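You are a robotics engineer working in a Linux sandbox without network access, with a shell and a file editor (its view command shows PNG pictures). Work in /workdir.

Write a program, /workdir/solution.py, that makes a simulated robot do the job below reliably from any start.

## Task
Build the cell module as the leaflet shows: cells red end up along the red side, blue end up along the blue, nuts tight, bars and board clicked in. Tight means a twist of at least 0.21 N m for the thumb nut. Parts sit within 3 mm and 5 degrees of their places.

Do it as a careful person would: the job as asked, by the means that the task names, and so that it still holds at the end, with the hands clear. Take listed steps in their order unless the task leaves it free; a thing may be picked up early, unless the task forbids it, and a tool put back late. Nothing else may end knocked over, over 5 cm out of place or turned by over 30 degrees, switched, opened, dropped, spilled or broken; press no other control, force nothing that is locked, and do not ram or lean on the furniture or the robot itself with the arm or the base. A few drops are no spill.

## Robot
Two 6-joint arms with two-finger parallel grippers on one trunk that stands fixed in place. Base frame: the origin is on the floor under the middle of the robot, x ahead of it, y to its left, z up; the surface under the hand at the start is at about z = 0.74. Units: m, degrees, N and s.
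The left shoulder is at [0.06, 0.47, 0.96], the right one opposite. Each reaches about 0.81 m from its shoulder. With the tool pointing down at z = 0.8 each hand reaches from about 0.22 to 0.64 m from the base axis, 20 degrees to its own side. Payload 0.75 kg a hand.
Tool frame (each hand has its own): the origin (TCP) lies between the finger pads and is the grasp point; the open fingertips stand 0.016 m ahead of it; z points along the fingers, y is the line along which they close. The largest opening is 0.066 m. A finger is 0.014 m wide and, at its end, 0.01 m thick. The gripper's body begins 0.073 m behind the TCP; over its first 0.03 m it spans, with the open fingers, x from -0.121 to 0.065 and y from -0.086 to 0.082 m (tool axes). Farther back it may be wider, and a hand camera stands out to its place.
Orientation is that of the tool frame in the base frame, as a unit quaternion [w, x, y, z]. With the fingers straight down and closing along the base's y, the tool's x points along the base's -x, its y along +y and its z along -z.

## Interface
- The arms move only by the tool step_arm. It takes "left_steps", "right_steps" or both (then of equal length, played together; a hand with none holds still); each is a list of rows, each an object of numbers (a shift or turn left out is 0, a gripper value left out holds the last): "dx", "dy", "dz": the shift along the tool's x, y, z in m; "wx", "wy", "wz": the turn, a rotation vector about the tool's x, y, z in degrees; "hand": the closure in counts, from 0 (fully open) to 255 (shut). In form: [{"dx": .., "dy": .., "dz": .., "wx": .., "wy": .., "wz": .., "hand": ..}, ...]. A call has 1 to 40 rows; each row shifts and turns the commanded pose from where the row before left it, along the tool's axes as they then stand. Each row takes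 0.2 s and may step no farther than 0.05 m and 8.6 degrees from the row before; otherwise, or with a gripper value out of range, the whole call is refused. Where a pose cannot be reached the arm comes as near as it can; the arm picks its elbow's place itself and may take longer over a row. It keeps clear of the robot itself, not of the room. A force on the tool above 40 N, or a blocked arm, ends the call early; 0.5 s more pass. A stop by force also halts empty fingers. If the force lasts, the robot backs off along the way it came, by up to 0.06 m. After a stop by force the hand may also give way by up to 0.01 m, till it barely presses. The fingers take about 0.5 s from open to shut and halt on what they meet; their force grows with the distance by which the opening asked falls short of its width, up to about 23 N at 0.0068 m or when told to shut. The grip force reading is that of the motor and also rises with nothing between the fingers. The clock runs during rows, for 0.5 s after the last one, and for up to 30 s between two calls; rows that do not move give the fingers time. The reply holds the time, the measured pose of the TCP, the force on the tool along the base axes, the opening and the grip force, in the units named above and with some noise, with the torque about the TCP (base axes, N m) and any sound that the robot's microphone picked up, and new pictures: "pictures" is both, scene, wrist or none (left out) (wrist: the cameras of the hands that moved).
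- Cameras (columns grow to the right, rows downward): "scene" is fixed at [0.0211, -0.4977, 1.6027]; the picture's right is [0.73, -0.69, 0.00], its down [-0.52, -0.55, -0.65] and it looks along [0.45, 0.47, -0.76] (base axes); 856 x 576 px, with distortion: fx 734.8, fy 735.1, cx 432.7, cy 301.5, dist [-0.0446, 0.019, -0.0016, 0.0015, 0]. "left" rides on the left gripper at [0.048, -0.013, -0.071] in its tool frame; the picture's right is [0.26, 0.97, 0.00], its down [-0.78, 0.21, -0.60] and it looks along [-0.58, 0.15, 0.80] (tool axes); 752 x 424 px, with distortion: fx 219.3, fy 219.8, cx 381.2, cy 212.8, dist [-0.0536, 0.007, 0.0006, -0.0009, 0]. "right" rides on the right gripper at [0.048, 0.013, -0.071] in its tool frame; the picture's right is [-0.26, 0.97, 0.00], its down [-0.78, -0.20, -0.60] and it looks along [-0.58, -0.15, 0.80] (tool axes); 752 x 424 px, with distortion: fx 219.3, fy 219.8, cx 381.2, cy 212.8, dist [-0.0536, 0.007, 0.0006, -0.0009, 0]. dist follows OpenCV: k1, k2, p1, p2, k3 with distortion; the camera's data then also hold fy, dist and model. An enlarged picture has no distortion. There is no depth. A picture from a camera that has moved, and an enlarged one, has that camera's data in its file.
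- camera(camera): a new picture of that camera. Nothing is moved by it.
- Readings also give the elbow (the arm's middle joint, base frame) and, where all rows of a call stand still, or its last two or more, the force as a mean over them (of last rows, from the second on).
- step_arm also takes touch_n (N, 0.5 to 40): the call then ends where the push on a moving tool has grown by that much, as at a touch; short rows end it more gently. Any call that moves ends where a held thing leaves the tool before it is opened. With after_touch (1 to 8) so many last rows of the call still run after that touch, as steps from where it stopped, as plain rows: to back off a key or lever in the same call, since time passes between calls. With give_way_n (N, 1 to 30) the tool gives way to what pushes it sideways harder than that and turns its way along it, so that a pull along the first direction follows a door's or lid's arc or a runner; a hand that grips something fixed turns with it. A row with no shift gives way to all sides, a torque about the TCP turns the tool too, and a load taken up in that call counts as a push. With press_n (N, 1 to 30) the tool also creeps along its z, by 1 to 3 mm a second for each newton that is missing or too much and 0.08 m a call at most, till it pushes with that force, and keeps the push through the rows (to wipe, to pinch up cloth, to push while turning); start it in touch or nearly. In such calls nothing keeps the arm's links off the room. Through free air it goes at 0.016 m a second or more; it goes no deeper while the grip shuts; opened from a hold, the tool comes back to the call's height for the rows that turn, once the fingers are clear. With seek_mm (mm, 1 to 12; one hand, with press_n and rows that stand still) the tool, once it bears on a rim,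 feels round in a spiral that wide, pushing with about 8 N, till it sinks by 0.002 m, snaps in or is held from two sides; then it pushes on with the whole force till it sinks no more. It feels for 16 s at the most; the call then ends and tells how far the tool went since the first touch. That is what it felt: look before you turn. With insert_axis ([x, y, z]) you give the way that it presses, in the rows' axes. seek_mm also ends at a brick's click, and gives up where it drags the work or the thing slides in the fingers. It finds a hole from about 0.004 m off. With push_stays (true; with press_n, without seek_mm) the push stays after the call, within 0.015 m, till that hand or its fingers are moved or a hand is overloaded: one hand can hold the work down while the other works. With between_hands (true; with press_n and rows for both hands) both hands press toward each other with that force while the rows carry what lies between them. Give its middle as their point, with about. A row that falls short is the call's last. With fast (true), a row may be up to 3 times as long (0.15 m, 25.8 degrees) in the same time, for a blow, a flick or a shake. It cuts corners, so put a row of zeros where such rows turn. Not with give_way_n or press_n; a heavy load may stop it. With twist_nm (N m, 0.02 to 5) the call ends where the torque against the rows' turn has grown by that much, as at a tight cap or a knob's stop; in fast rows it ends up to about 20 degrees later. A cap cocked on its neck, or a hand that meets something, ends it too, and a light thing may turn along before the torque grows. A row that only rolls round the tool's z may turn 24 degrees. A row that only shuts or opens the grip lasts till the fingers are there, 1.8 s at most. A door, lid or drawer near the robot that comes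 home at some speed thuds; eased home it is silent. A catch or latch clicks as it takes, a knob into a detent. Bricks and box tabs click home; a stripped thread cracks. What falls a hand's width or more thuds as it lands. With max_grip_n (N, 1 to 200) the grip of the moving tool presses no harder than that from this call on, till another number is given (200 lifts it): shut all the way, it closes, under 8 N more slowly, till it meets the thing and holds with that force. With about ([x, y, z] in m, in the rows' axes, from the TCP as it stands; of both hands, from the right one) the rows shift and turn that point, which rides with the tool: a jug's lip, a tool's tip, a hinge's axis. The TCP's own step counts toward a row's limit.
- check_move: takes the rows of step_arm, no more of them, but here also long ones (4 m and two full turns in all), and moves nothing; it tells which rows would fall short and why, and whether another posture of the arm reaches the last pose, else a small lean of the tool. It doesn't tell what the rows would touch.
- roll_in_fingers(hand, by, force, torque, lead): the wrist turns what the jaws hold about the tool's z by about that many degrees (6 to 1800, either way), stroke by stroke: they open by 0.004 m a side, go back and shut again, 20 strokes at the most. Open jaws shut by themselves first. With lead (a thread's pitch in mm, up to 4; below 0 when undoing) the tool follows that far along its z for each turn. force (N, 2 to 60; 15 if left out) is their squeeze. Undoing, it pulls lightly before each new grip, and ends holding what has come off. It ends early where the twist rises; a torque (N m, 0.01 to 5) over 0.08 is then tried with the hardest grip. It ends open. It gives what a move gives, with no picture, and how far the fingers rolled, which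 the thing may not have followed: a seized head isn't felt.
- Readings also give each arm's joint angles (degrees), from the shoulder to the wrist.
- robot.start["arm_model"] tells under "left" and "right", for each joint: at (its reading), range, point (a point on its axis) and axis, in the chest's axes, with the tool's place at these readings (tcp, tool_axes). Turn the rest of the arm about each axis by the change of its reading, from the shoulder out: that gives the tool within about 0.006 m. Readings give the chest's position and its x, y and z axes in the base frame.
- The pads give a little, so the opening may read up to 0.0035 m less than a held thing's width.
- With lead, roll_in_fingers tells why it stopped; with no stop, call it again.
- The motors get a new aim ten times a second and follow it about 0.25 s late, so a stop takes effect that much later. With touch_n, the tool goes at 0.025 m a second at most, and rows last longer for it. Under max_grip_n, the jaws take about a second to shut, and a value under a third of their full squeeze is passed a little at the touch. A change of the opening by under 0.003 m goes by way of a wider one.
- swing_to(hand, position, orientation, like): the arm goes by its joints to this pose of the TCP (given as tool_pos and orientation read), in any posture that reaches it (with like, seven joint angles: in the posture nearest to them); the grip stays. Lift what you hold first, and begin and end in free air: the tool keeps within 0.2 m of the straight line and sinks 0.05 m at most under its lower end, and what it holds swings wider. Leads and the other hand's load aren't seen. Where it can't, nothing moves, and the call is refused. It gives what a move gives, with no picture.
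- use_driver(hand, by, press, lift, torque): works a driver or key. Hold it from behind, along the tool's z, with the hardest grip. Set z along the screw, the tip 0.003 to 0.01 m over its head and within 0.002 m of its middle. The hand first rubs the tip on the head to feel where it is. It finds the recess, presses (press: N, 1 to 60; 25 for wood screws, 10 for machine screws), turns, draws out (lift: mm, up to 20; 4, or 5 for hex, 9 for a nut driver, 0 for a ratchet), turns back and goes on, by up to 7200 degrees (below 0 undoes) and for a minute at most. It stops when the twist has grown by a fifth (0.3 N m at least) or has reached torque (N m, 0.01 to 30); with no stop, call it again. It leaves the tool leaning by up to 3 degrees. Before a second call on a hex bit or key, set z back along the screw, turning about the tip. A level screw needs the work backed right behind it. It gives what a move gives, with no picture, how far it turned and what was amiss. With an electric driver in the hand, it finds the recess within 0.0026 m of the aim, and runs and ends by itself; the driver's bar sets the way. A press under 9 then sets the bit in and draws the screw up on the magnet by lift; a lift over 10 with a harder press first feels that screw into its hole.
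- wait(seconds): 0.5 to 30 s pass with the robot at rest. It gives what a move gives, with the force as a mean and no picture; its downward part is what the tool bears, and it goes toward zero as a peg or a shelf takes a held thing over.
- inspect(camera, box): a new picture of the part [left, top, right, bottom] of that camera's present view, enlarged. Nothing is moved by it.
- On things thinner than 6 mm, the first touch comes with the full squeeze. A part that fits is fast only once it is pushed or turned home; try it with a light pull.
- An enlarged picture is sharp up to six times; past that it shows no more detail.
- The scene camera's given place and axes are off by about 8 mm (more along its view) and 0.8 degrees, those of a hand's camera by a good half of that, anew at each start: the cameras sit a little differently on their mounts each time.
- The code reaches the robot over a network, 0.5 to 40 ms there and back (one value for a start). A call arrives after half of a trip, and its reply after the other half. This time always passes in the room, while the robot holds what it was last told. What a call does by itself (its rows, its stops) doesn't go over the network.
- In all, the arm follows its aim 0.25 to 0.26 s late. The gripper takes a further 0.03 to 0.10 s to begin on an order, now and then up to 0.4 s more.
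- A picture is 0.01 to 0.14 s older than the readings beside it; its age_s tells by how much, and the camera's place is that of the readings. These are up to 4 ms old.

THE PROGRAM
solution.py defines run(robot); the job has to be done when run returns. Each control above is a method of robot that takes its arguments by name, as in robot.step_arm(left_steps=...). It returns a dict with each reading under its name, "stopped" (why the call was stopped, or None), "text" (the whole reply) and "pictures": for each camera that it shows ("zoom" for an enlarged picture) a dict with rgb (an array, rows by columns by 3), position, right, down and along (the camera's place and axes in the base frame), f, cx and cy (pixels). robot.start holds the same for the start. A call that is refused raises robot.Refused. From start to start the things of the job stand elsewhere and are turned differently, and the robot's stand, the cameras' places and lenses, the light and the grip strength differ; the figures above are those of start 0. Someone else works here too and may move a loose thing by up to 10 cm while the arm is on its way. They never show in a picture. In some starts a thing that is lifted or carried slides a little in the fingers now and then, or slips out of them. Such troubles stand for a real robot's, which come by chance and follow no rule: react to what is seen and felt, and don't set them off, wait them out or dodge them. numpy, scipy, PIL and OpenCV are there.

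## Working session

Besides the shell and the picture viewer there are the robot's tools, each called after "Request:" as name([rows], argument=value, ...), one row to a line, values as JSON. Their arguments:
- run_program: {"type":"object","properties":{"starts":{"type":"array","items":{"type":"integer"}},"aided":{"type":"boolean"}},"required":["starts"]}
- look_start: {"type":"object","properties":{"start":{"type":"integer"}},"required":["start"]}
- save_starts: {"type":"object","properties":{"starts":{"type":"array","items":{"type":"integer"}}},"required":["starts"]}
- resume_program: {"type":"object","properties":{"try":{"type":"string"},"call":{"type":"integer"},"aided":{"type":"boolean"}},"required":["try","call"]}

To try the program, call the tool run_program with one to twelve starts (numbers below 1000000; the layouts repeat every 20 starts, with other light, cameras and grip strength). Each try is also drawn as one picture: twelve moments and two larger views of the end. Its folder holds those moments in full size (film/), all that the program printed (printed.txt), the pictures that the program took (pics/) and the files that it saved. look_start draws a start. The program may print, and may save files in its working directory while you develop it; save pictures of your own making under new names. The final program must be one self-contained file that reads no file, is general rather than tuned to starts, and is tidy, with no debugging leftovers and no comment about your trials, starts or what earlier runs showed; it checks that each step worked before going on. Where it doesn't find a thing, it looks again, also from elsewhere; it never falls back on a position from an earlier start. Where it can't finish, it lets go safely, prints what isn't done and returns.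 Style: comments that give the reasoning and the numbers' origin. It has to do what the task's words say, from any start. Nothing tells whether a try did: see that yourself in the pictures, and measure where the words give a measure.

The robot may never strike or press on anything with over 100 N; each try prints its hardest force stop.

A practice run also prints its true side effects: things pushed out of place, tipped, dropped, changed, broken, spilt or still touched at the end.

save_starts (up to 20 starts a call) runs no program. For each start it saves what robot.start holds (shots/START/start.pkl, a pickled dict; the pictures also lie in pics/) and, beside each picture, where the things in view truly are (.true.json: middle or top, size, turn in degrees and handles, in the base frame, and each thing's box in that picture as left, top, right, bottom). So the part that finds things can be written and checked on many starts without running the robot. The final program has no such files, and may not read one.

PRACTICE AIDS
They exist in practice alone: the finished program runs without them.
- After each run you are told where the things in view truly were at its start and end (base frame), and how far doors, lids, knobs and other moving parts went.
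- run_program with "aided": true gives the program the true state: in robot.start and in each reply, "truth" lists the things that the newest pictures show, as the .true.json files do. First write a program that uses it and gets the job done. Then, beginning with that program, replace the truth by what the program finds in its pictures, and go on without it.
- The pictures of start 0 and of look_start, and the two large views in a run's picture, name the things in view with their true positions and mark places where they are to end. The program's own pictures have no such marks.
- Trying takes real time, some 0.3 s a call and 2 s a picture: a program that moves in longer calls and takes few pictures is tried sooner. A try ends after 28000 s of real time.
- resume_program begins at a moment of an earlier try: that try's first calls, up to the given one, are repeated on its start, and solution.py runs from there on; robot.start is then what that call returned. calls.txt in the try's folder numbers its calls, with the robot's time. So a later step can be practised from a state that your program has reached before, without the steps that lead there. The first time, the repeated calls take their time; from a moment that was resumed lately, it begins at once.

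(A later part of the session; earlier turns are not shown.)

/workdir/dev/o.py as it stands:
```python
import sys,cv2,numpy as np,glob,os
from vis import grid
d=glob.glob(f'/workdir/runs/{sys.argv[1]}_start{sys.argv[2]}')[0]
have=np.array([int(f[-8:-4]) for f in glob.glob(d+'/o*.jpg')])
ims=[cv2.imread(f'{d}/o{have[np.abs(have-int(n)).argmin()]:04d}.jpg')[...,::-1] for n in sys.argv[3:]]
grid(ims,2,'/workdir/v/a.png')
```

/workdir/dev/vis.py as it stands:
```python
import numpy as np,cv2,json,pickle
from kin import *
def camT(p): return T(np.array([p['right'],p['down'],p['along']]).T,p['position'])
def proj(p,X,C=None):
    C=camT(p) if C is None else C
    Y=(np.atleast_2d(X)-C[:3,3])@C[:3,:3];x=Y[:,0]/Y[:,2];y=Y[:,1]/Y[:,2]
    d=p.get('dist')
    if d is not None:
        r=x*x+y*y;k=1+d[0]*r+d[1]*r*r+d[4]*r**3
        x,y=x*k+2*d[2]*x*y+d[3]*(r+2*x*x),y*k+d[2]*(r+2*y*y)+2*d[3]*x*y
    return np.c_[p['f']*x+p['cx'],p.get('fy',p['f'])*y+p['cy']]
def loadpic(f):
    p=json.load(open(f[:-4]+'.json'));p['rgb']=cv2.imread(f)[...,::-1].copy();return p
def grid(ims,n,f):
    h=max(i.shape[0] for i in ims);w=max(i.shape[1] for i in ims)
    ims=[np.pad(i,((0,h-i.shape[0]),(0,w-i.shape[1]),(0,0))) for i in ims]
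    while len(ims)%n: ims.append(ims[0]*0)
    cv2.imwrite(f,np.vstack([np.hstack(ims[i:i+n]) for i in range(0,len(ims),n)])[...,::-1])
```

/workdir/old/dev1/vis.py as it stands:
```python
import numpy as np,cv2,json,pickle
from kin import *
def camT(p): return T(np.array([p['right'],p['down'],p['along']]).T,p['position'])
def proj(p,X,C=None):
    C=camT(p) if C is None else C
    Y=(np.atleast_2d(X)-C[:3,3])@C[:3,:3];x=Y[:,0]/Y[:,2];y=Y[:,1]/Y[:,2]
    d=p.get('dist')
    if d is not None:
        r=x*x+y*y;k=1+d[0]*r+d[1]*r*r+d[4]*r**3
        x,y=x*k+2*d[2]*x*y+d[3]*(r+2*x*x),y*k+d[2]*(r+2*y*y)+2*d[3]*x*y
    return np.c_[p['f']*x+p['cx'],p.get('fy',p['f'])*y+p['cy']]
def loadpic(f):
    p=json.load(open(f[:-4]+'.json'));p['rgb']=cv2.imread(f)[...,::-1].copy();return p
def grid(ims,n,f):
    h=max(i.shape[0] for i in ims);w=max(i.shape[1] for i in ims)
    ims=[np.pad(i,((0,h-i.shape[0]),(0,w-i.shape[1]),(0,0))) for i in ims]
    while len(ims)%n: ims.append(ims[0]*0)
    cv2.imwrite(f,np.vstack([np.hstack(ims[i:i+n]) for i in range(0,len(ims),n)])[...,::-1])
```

View /workdir/v/a.png

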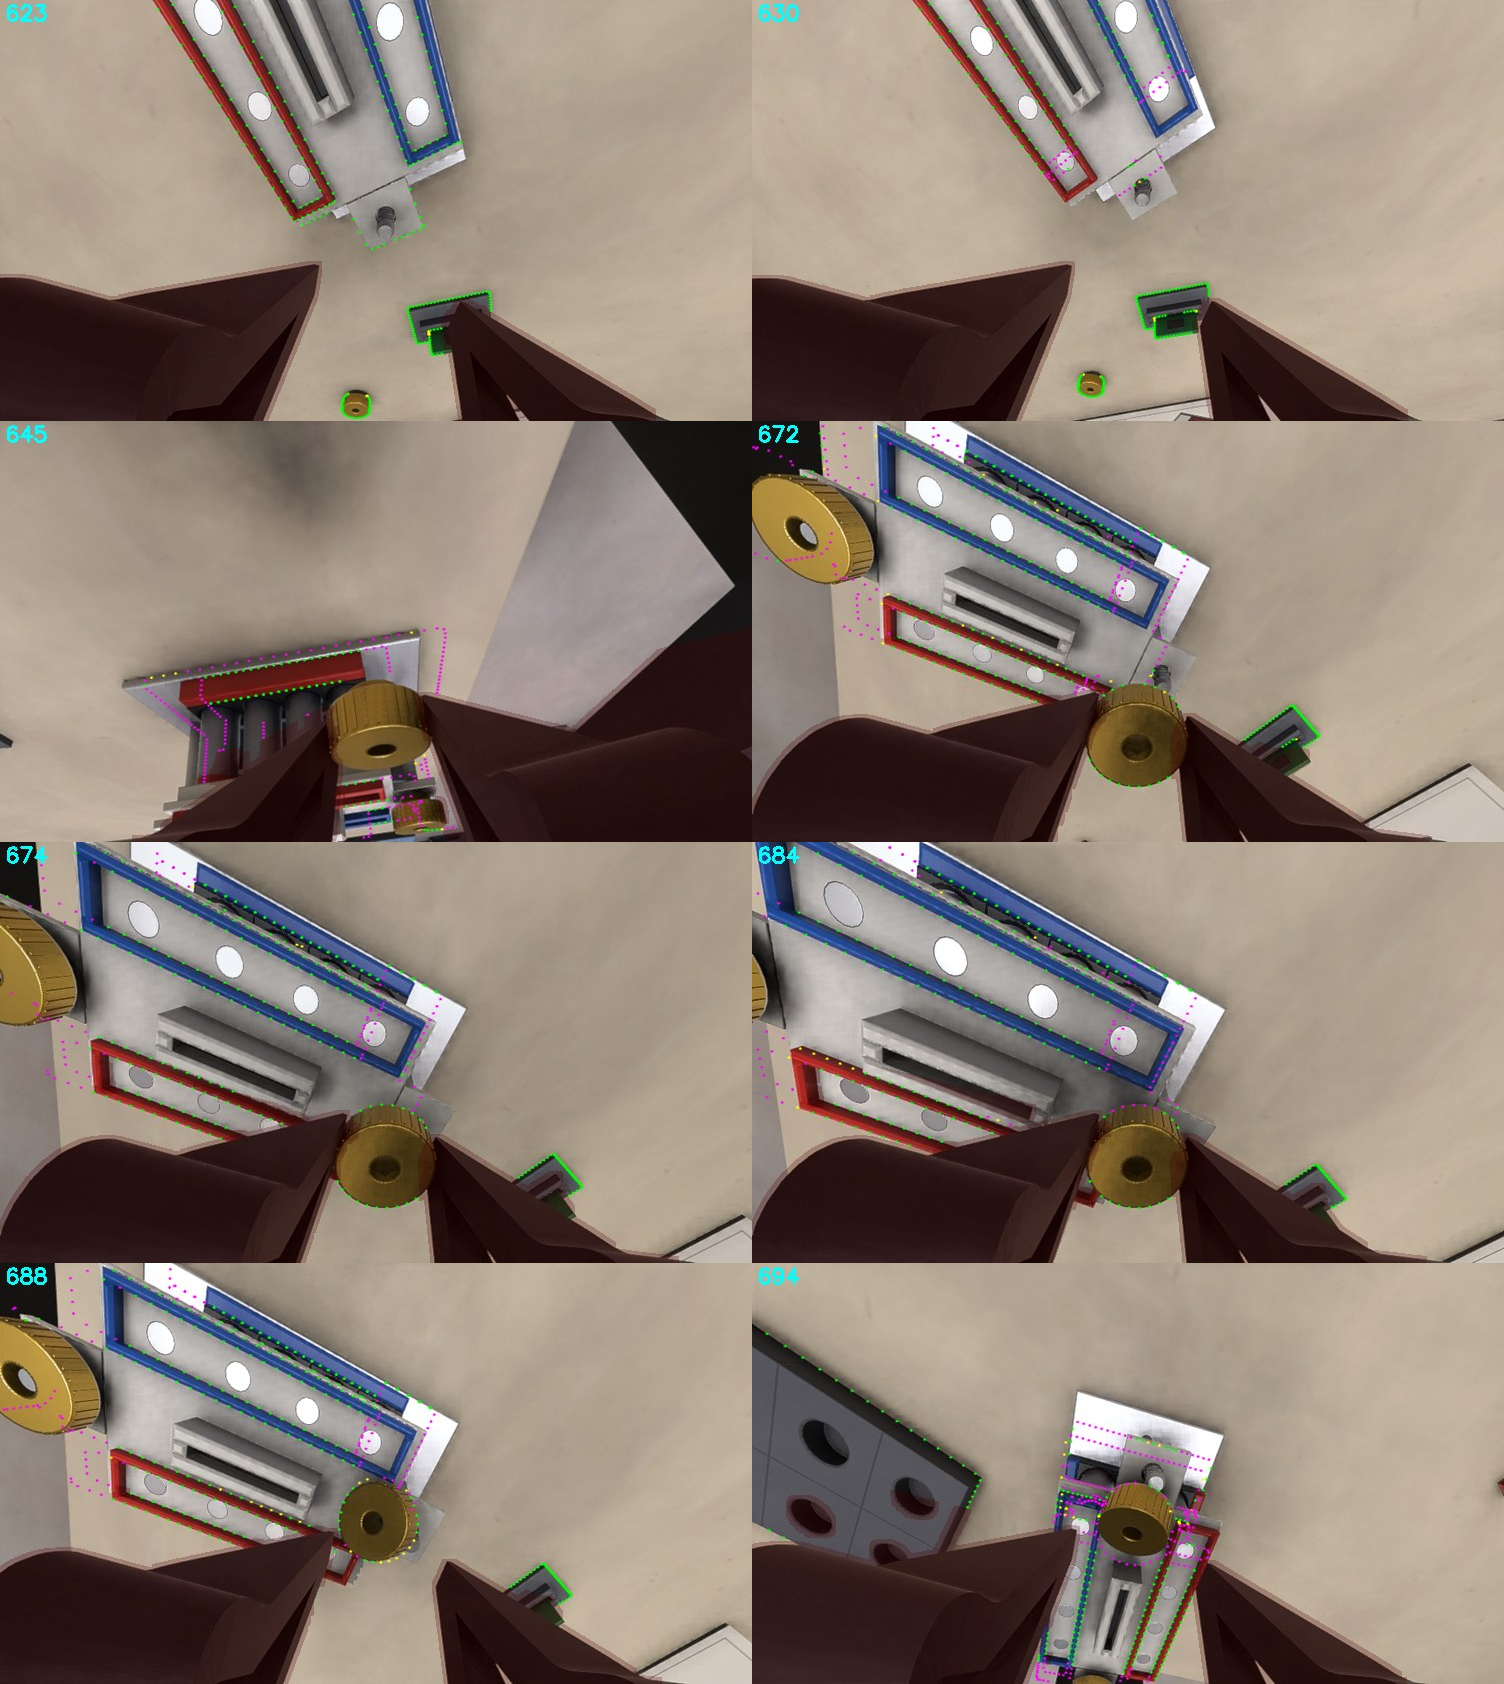

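```bash
cd /workdir; dev/L 021 8 200 | awk '/^3[0-9][0-9] t=5[5-9]/{f=1} /^3[6-9][0-9] /{f=0} f' | head -40; echo ......; dev/L 021 8 200 | awk '/^4[0-9][0-9] t=7[4-9]/{f=1} /^5[3-9][0-9] /{f=0} f' | head -70
```

```text
302 t=558 above [-0.8 -0.1 18.3|0.0 0.1 0.1]
310 t=564 sunk [-0.1 -0.3 0.6|-0.1 -0.2 -0.1] 0
   look#312 7 cell=0.95/0.93/0.6 
312 t=565 seen [-1.2 -1.2 1.1|-0.9 1.2 -0.0]
316 t=570 left [-0.8 -1.4 0.2|-0.3 0.6 -0.0] verdict 3 0
316 t=570 fetch cell left 0 cost 7.129 (422.8 311.3 775.2)
326 t=595 took cell [0.2 1.6 -0.7|-0.3 0.1 0.0] 0.0199
   look#328 1 cell=0.93/0.97/0.7 
328 t=597 deliver left 0 inf inf
  !#329 stopped in row 8 (left hand): the held thing left the tool; the commanded pose is now the measured one
329 t=602 TROUBLE the left arm was stopped: stopped in row 8 (left hand): the held thing left the tool; the commanded pose is now the measured one
   look#332 2 +cell=0.89/0.95/1.0 
332 t=605 searched []
332 t=605 fetch cell left 0 cost 7.13 (447.1 177.3 779.8)
340 t=618 took cell [-0.7 0.5 -1.3|-0.1 -0.2 -0.0] 0.0201
   look#342 2 cell=1.00/0.99/0.5 
342 t=620 deliver left 0 inf inf
   look#345 1 red bar=0.00/0.03/0.2 cell=0.92/0.65/0.7 
   look#347 cell=0.81/0.82/0.6
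   look#349 cell=0.84/0.82/0.7
352 t=643 took cell [0.4 0.1 -0.6|-0.1 0.1 0.1] 0.0197
355 t=652 deliver right 0 1.13 inf
   look#358 10 cell=0.98/0.96/0.8 
   look#360 9 cell=1.00/0.98/0.6 
......
408 t=751 above [-1.3 -0.4 12.8|0.1 0.3 0.1]
417 t=758 sunk [-0.5 0.5 0.8|0.0 0.0 -0.0] 0
   look#419 9 cell=0.91/0.88/0.3 
419 t=759 seen [-1.7 0.3 3.1|0.0 0.9 0.2]
   look#422 12 cell=0.78/0.94/0.7 
423 t=767 above [0.4 0.0 21.2|0.3 -0.1 -0.1]
432 t=774 sunk [-1.0 0.6 0.5|0.0 0.1 0.0] 0
   look#434 9 cell=0.95/0.89/0.3 
434 t=775 seen [-1.3 0.3 2.5|0.0 0.4 0.1]
438 t=780 left [-1.7 -0.1 0.2|-0.0 0.9 -0.0] verdict 3 0
   look#441 16 cell=0.69/0.92/0.8 +red bar=0.98/0.99/1.0 
441 t=786 searched []
441 t=786 fetch cell left 32 cost 10.43 (561.6 -7.6 775.0)
450 t=814 took cell [-1.0 -0.0 -0.6|-0.2 0.2 0.2] 0.0199
   look#452 2 cell=1.00/0.98/0.7 
452 t=816 deliver left 32 inf inf
   look#455 7 leaflet=0.00/0.14/0.6 cell=0.96/0.68/0.8 +leaflet=1.00/0.28/0.7 ('GONE', ['leaflet'])
   look#457 cell=0.92/0.86/0.7
   look#459 cell=0.95/0.76/0.8
462 t=839 took cell [2.0 0.4 -0.3|0.1 0.5 -0.1] 0.0199
465 t=847 deliver right 0 1.541 inf
   look#468 14 cell=0.77/0.43/0.9 cell=0.47/0.80/0.4 cell=0.93/0.96/0.8 cell=0.78/0.50/0.9 
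   look#470 11 cell=0.65/0.96/0.4 cell=0.98/1.00/0.6 
471 t=863 above [-0.7 -1.1 14.9|-0.2 0.4 -0.2]
478 t=868 sunk [-0.5 -0.1 1.0|-0.1 0.1 0.0] 0
   look#480 10 cell=0.35/0.87/0.2 cell=0.82/0.93/0.4 
480 t=869 seen [-2.0 -0.0 1.7|0.1 1.3 0.0]
   look#484 11 cell=0.66/0.90/0.8 
484 t=874 left [-1.5 -0.6 0.3|-0.1 0.6 -0.0] verdict 3 0
484 t=874 fetch top right 0 cost 1.158 (460.5 -439.2 756.0)
493 t=894 took top [0.3 0.2 -0.7|-0.1 0.0 -0.1] 0.0504
   look#495 0 top=0.27/0.48/0.7 
495 t=895 slid? [0.3 0.0 -0.7|-0.0 0.0 0.0] False
495 t=895 deliver right 0 1.154 inf
  !#496 stopped in row 1 (right hand): the held thing left the tool; the commanded pose is now the measured one
496 t=897 TROUBLE the right arm was stopped: stopped in row 1 (right hand): the held thing left the tool; the commanded pose is now the measured one
   look#500 5 top=0.42/0.54/0.7 +top=1.00/1.00/1.0 
500 t=902 searched ['leaflet']
500 t=902 fetch top right 0 cost 1.158 (464.7 -438.3 755.8)
508 t=915 took top [0.9 0.5 0.4|-0.0 -0.1 -0.1] 0.0502
   look#510 1 top=0.92/0.88/0.7 
510 t=917 deliver right 0 1.153 inf
   look#514 3 top=0.89/0.74/0.7 
   look#516 3 top=0.89/0.75/0.7 
517 t=933 above [1.0 -0.4 26.7|-0.2 0.1 -0.1]
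529 t=942 sunk [0.9 0.4 -0.5|0.1 -0.2 0.0] 0
   look#531 3 top=0.93/0.76/0.7 
```

```bash
cd /workdir; dev/L 021 9 200 | head -40;  echo ...; dev/L 021 9 200 | awk '/^29[0-9] t=/{f=1} /^36[0-9] /{f=0} f' | head -50
```

```text
   look#5 11 +holder=0.99/0.98/1.0 +rack=0.86/0.87/0.8 +strip=0.99/0.95/1.0 +blue bar=1.00/0.99/1.0 +nut=1.00/1.01/1.0 +nut=0.97/0.98/1.0 +cell=1.00/0.97/1.0 +cell=0.94/0.94/1.0 +cell=1.00/0.93/1.0 +c
   look#7 11 +leaflet=0.91/0.91/1.0 +board=1.00/0.79/1.0 +cell=0.92/0.93/1.0 
   look#9 4 leaflet=0.67/0.91/0.7 +red bar=0.97/0.99/1.0 
   look#11 4 cell=0.50/0.97/1.0 +top=0.96/0.92/1.0 
   look#13 11 leaflet=0.66/0.91/0.9 
   look#16 13 +cell=1.00/0.96/1.0 
   look#22 4 cell=1.00/0.42/0.7 +cell=0.72/0.52/1.0 
   look#31 5 leaflet=0.66/0.91/0.7 
   look#35 11 leaflet=0.66/0.88/1.0 
   look#44 4 cell=1.00/0.39/0.8 +cell=0.73/0.54/1.0 
   look#69 2 +cell=0.92/0.93/1.0 
69 t=237 searched []
69 t=237 fetch strip right 32 cost 6.387 (510.9 42.3 762.1)
   look#73 8 cell=0.57/0.53/0.2 
78 t=260 took strip [-1.2 -1.9 0.2|-0.1 0.2 -0.2] 0.0245
   look#80 1 strip=1.00/0.94/1.0 
80 t=262 deliver right 32 inf 6.232
   look#84 1 strip=1.00/0.90/0.9 
   bare 1 279
93 t=284 fetch strip right 0 cost 0.3389 (551.9 -388.8 762.1)
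102 t=298 took strip [0.2 0.2 0.8|-0.1 -0.1 0.0] 0.0246
   look#104 1 strip=1.00/0.98/0.8 
104 t=299 deliver right 0 0.3005 inf
   look#108 2 strip=0.99/0.93/0.8 
   look#110 2 strip=1.00/0.99/0.8 
111 t=312 above [-0.1 -1.4 19.3|-0.2 0.1 -0.2]
120 t=318 sunk [1.5 0.3 0.3|0.1 -0.4 0.0] 0
   look#122 2 strip=0.99/0.97/0.8 
122 t=319 seen [-0.6 -0.0 0.1|0.0 0.3 0.0]
126 t=323 left [-0.5 0.2 -0.2|-0.0 0.2 0.0] verdict 3 0
126 t=323 fetch cell right 0 cost 1.094 (433.5 -217.7 775.2)
   look#130 8 cell=0.68/0.91/1.0 
135 t=338 took cell [1.4 -0.1 0.5|0.1 -0.1 0.0] 0.0199
   look#137 4 cell=0.98/0.95/0.7 
137 t=340 deliver right 0 1.095 inf
   look#141 8 cell=0.93/0.96/0.6 
   look#143 5 cell=0.90/0.93/0.7 
144 t=352 above [1.1 -0.7 19.6|-0.0 0.1 -0.2]
152 t=358 sunk [1.3 0.4 1.6|-0.1 -0.2 0.2] 0
   look#154 3 cell=0.80/0.91/0.5 
...
290 t=542 left [0.2 -0.0 0.4|0.1 0.1 -0.0] verdict 3 0
290 t=542 fetch cell left 0 cost 7.104 (369.3 304.6 775.2)
299 t=564 took cell [-0.7 -0.1 0.4|-0.1 -0.1 -0.0] 0.0198
   look#301 2 cell=0.98/0.98/0.7 
301 t=565 deliver left 0 inf inf
   look#304 4 top=0.00/0.04/0.2 red bar=0.10/0.17/1.0 board=0.00/0.04/0.8 stand=0.00/0.19/0.3 cell=0.87/0.67/0.8 top=0.00/0.04/0.2 red bar=0.10/0.17/1.0 ('GONE', ['red bar', 'board'])
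   look#306 cell=0.81/0.84/0.6
   look#308 cell=0.87/0.83/0.7
311 t=588 took cell [0.6 -1.5 -0.4|0.1 -0.0 -0.1] 0.0199
314 t=597 deliver right 0 1.103 inf
   look#317 8 cell=1.00/0.99/0.7 
   look#319 7 cell=0.96/0.89/0.7 
320 t=613 above [-0.1 -0.5 20.2|-0.1 0.1 0.0]
329 t=619 sunk [2.1 0.4 1.5|0.1 -0.3 0.0] 0
   look#331 5 cell=0.81/0.99/0.6 
331 t=620 seen [-1.4 -1.0 1.4|-0.2 0.9 0.1]
335 t=625 left [-0.9 -0.7 0.4|-0.0 0.8 -0.0] verdict 3 0
   look#338 16 cell=0.65/0.90/0.9 cell=0.61/0.62/1.0 
   look#340 7 +board=1.00/1.01/1.0 
   look#342 5 +red bar=0.99/0.99/1.0 
342 t=642 searched []
342 t=642 fetch cell left 0 cost 7.074 (380.5 85.8 779.8)
351 t=669 took cell [-0.4 -0.5 -1.1|0.0 -0.2 -0.1] 0.0198
   look#353 6 cell=0.96/0.97/0.7 
353 t=671 deliver left 0 inf inf
   look#356 2 top=0.13/0.06/0.2 red bar=0.00/0.08/1.0 blue bar=0.21/0.13/0.6 board=0.00/0.04/0.5 stand=0.00/0.19/0.2 cell=0.82/0.65/0.8 ('GONE', ['red bar', 'blue bar'])
   look#358 cell=0.82/0.86/0.6
   look#360 cell=0.81/0.82/0.7
```

```bash
cd /workdir; grep -E "fetch cell|deliver|TROUBLE" runs/021_start8/log.txt | sed -n 8,32p | cut -c1-120; grep -E "#(32[5-9]|33[01]|49[3-8]) " runs/021_start8/spy.txt | cut -c1-220; python dev/o.py 021 8 328 332 495 500
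```

```text
152 t=276 fetch cell left 32 cost 7.651 (444.0 128.3 779.9)
164 t=305 deliver left 32 inf 7.326
177 t=324 fetch cell right 0 cost 1.127 (340.8 -151.1 775.1)
190 t=354 deliver right 0 1.127 inf
212 t=380 fetch cell left 32 cost 7.687 (314.1 183.8 775.3)
224 t=407 deliver left 32 inf 7.268
237 t=431 fetch cell right 0 cost 1.132 (340.1 -151.3 775.1)
250 t=461 deliver right 0 1.128 inf
271 t=487 fetch cell left 0 cost 7.039 (392.5 180.8 780.0)
283 t=514 deliver left 0 inf inf
296 t=545 deliver right 0 1.04 inf
316 t=570 fetch cell left 0 cost 7.129 (422.8 311.3 775.2)
328 t=597 deliver left 0 inf inf
329 t=602 TROUBLE the left arm was stopped: stopped in row 8 (left hand): the held thing left the tool; the commanded po
332 t=605 fetch cell left 0 cost 7.13 (447.1 177.3 779.8)
342 t=620 deliver left 0 inf inf
355 t=652 deliver right 0 1.13 inf
377 t=678 fetch cell left 0 cost 7.165 (428.6 317.5 775.0)
389 t=706 deliver left 0 inf inf
402 t=736 deliver right 0 1.164 inf
441 t=786 fetch cell left 32 cost 10.43 (561.6 -7.6 775.0)
452 t=816 deliver left 32 inf inf
465 t=847 deliver right 0 1.541 inf
495 t=895 deliver right 0 1.154 inf
496 t=897 TROUBLE the right arm was stopped: stopped in row 1 (right hand): the held thing left the tool; the commanded 
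  #325 t=594 step_arm l 3  [0.4198, 0.3115, 0.8056] F [2.8, -2.1, 5.7] w 0.0339 
  #326 t=595 step_arm l 1  [0.4203, 0.3126, 0.8051] F [3.5, -0.8, 5.0] w 0.0199 
  #327 t=597 step_arm l 5  [0.4221, 0.3122, 0.8363] F [0.9, -0.8, -9.2] w 0.0199 
  #329 t=602 step_arm l 8  [0.4241, 0.3112, 0.9438] F [1.4, -0.1, 5.0] w 0.0 stopped in row 8 (left hand): the held thing left the tool; the commanded pose is now the measured one
  #330 t=603 step_arm l 1  [0.424, 0.3113, 0.9434] F [0.8, 0.3, 5.3] w 0.0 
  #331 t=605 step_arm l 7  [0.4348, 0.2992, 0.9917] F [-12.5, 5.3, -4.1] w 0.0661 
  #493 t=894 step_arm r 1  [0.4613, -0.439, 0.7715] F [0.9, -0.5, 4.2] w 0.0504 
  #494 t=895 step_arm r 5  [0.4616, -0.4392, 0.8016] F [2.3, 0.6, -7.0] w 0.0512 
  #496 t=897 step_arm r 10  [0.4622, -0.439, 0.8028] F [1.6, 0.2, 0.9] w 0.0002 stopped in row 1 (right hand): the held thing left the tool; the commanded pose is now the measured one
  #497 t=898 step_arm r 1  [0.4622, -0.439, 0.8028] F [1.0, 0.0, 1.3] w 0.0002 
  #498 t=900 step_arm r 10  [0.465, -0.4379, 0.9603] F [1.6, 0.3, -6.1] w 0.0002 
```

View /workdir/v/a.png

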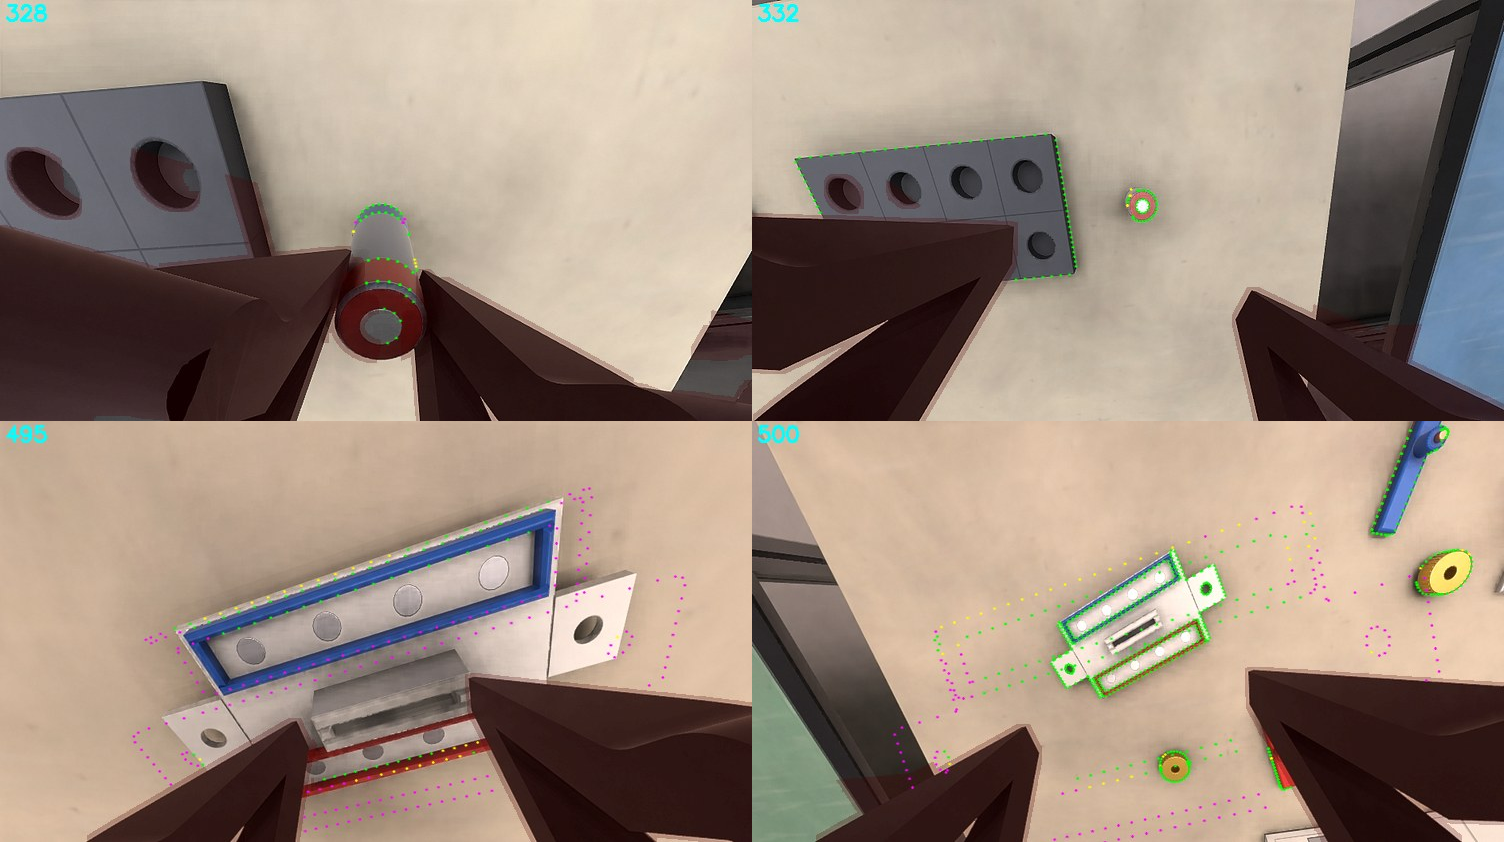

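```bash
cd /workdir; for s in 2 7 8 9 10 11 12 13 15; do echo "== $s"; awk '/ grip /{s=""} {if ($3 ~ /^-?[0-9]/ && NF==4) s=s sprintf("%.0f:%.2f ", $3,$4)} / done /{n=split(s,a," "); printf "%s ...", a[1]; for(i=(n>9?n-8:2);i<=n;i++) printf " %s",a[i]; print "  slack",$4}' runs/021_start$s/log.txt; done
```

```text
== 2
-127:0.14 ... -72:0.13 -65:0.21 -62:0.24 -59:0.26 -56:0.25 -54:0.34 -51:0.37 -48:0.39 -45:0.44  slack -0.5953
-128:0.09 ... -0:0.30 3:0.33 6:0.29 9:0.36 12:0.39 15:0.38 18:0.35 20:0.38 24:0.46  slack 0.02797
-130:0.42 ...  slack -0.61
== 7
-127:0.02 ... -111:0.03 -104:0.04 -96:0.10 -89:0.19 -86:0.35 -83:0.22 -80:0.33 -77:0.34 -74:0.43  slack -0.9771
-128:0.06 ... 67:0.29 70:0.29 73:0.28 76:0.38 79:0.30 82:0.28 84:0.36 87:0.38 90:0.42  slack 0.1199
-130:0.45 ...  slack -0.7837
== 8
-127:0.03 ... -80:0.13 -72:0.20 -69:0.30 -67:0.27 -63:0.27 -61:0.40 -58:0.37 -55:0.37 -53:0.49  slack -0.01758
-128:0.11 ... 104:0.38 107:0.38 110:0.35 113:0.38 116:0.38 119:0.37 122:0.35 125:0.38 128:0.42  slack -0.2434
-129:0.32 ... -126:0.26 -122:0.14 -115:0.42  slack 0.08139
== 9
-128:0.08 ... -25:0.26 -21:0.22 -19:0.23 -16:0.28 -13:0.26 -10:0.30 -7:0.35 -4:0.37 -2:0.43  slack 0.3036
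-128:0.21 ... -33:0.29 -30:0.35 -27:0.32 -24:0.29 -21:0.32 -18:0.32 -15:0.36 -12:0.31 -9:0.46  slack -0.03347
-128:0.12 ... -122:0.53  slack 0.3945
== 10
-127:0.05 ... -88:0.07 -80:0.16 -72:0.17 -64:0.16 -56:0.21 -54:0.25 -51:0.34 -48:0.33 -45:0.41  slack -0.2736
-128:0.10 ... 30:0.21 32:0.30 35:0.34 39:0.25 41:0.36 44:0.35 47:0.35 50:0.32 53:0.42  slack -0.3024
-129:0.38 ... -126:0.26 -122:0.25 -119:0.26 -116:0.10 -108:0.28 -106:0.39 -104:0.46  slack -0.362
== 11
-128:0.07 ... -96:0.12 -88:0.15 -80:0.11 -73:0.27 -69:0.15 -62:0.29 -59:0.33 -56:0.36 -54:0.45  slack -0.4492
-128:0.14 ... 20:0.33 22:0.38 26:0.31 29:0.32 32:0.38 34:0.40 38:0.36 40:0.39 44:0.41  slack 0.5418
-128:0.10 ... -119:-0.01 -113:0.34 -110:0.41  slack -0.7546
== 12
-128:0.11 ... -96:0.02 -88:0.08 -80:0.10 -72:0.09 -64:0.23 -62:0.32 -59:0.30 -56:0.36 -53:0.40  slack 0.01475
-128:0.14 ... 41:0.39 44:0.36 47:0.38 50:0.30 53:0.39 56:0.37 59:0.39 61:0.40 65:0.43  slack -0.1007
-129:0.40 ...  slack 0.03208
== 13
-128:0.03 ... -104:0.11 -96:0.15 -88:0.19 -86:0.29 -83:0.26 -80:0.35 -77:0.37 -75:0.35 -72:0.44  slack -0.5826
-128:0.07 ... -121:0.30 -118:0.29 -115:0.40  slack -0.4003
-129:0.18 ... -125:0.23 -122:0.09 -114:0.11 -108:0.44  slack -0.6018
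== 15
-128:0.05 ... -73:0.28 -70:0.29 -67:0.14 -59:0.20 -56:0.19 -53:0.31 -50:0.34 -48:0.37 -45:0.46  slack -0.2675
-128:0.08 ... 13:0.31 16:0.22 19:0.23 22:0.30 25:0.28 28:0.25 31:0.29 34:0.28 37:0.42  slack -0.1054
-130:0.42 ...  slack -0.3142
```

```bash
cd /workdir; ls; wc -l src/*.py dev/*.py
```

```text
dev
old
pics
runs
shots
solution.py
src
start0
v
    98 src/p1_geom.py
   180 src/p2_shapes.py
   315 src/p3_view.py
    78 src/p4_kin.py
   344 src/p5_map.py
    73 src/p6_eye.py
   296 src/p7_arm.py
   220 src/p8_plan.py
   617 src/p9_job.py
     3 dev/core.py
    20 dev/d1.py
    27 dev/dims.py
    39 dev/dims2.py
     6 dev/ed.py
    13 dev/f1.py
    19 dev/f2.py
    55 dev/fing.py
    94 dev/harness.py
    51 dev/kin.py
     4 dev/lp.py
    20 dev/m2.py
    42 dev/meas.py
    63 dev/mock.py
    15 dev/n1.py
     8 dev/n2.py
     7 dev/n3.py
     6 dev/o.py
    22 dev/q1.py
     9 dev/q2.py
    16 dev/r1.py
    15 dev/r2.py
    11 dev/rs.py
    18 dev/s1.py
    23 dev/s2.py
    15 dev/s3.py
    10 dev/s4.py
    10 dev/s5.py
    16 dev/s6.py
     7 dev/snap.py
     9 dev/t1.py
    16 dev/t2.py
    60 dev/t3.py
    35 dev/t4.py
    23 dev/t5.py
    12 dev/t6.py
    10 dev/t7.py
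    16 dev/t8.py
     6 dev/t9.py
    38 dev/tv.py
    18 dev/vis.py
  3128 total
runs/021: press() added for click parts, wider spots, 2-stop routes, confirm()
```

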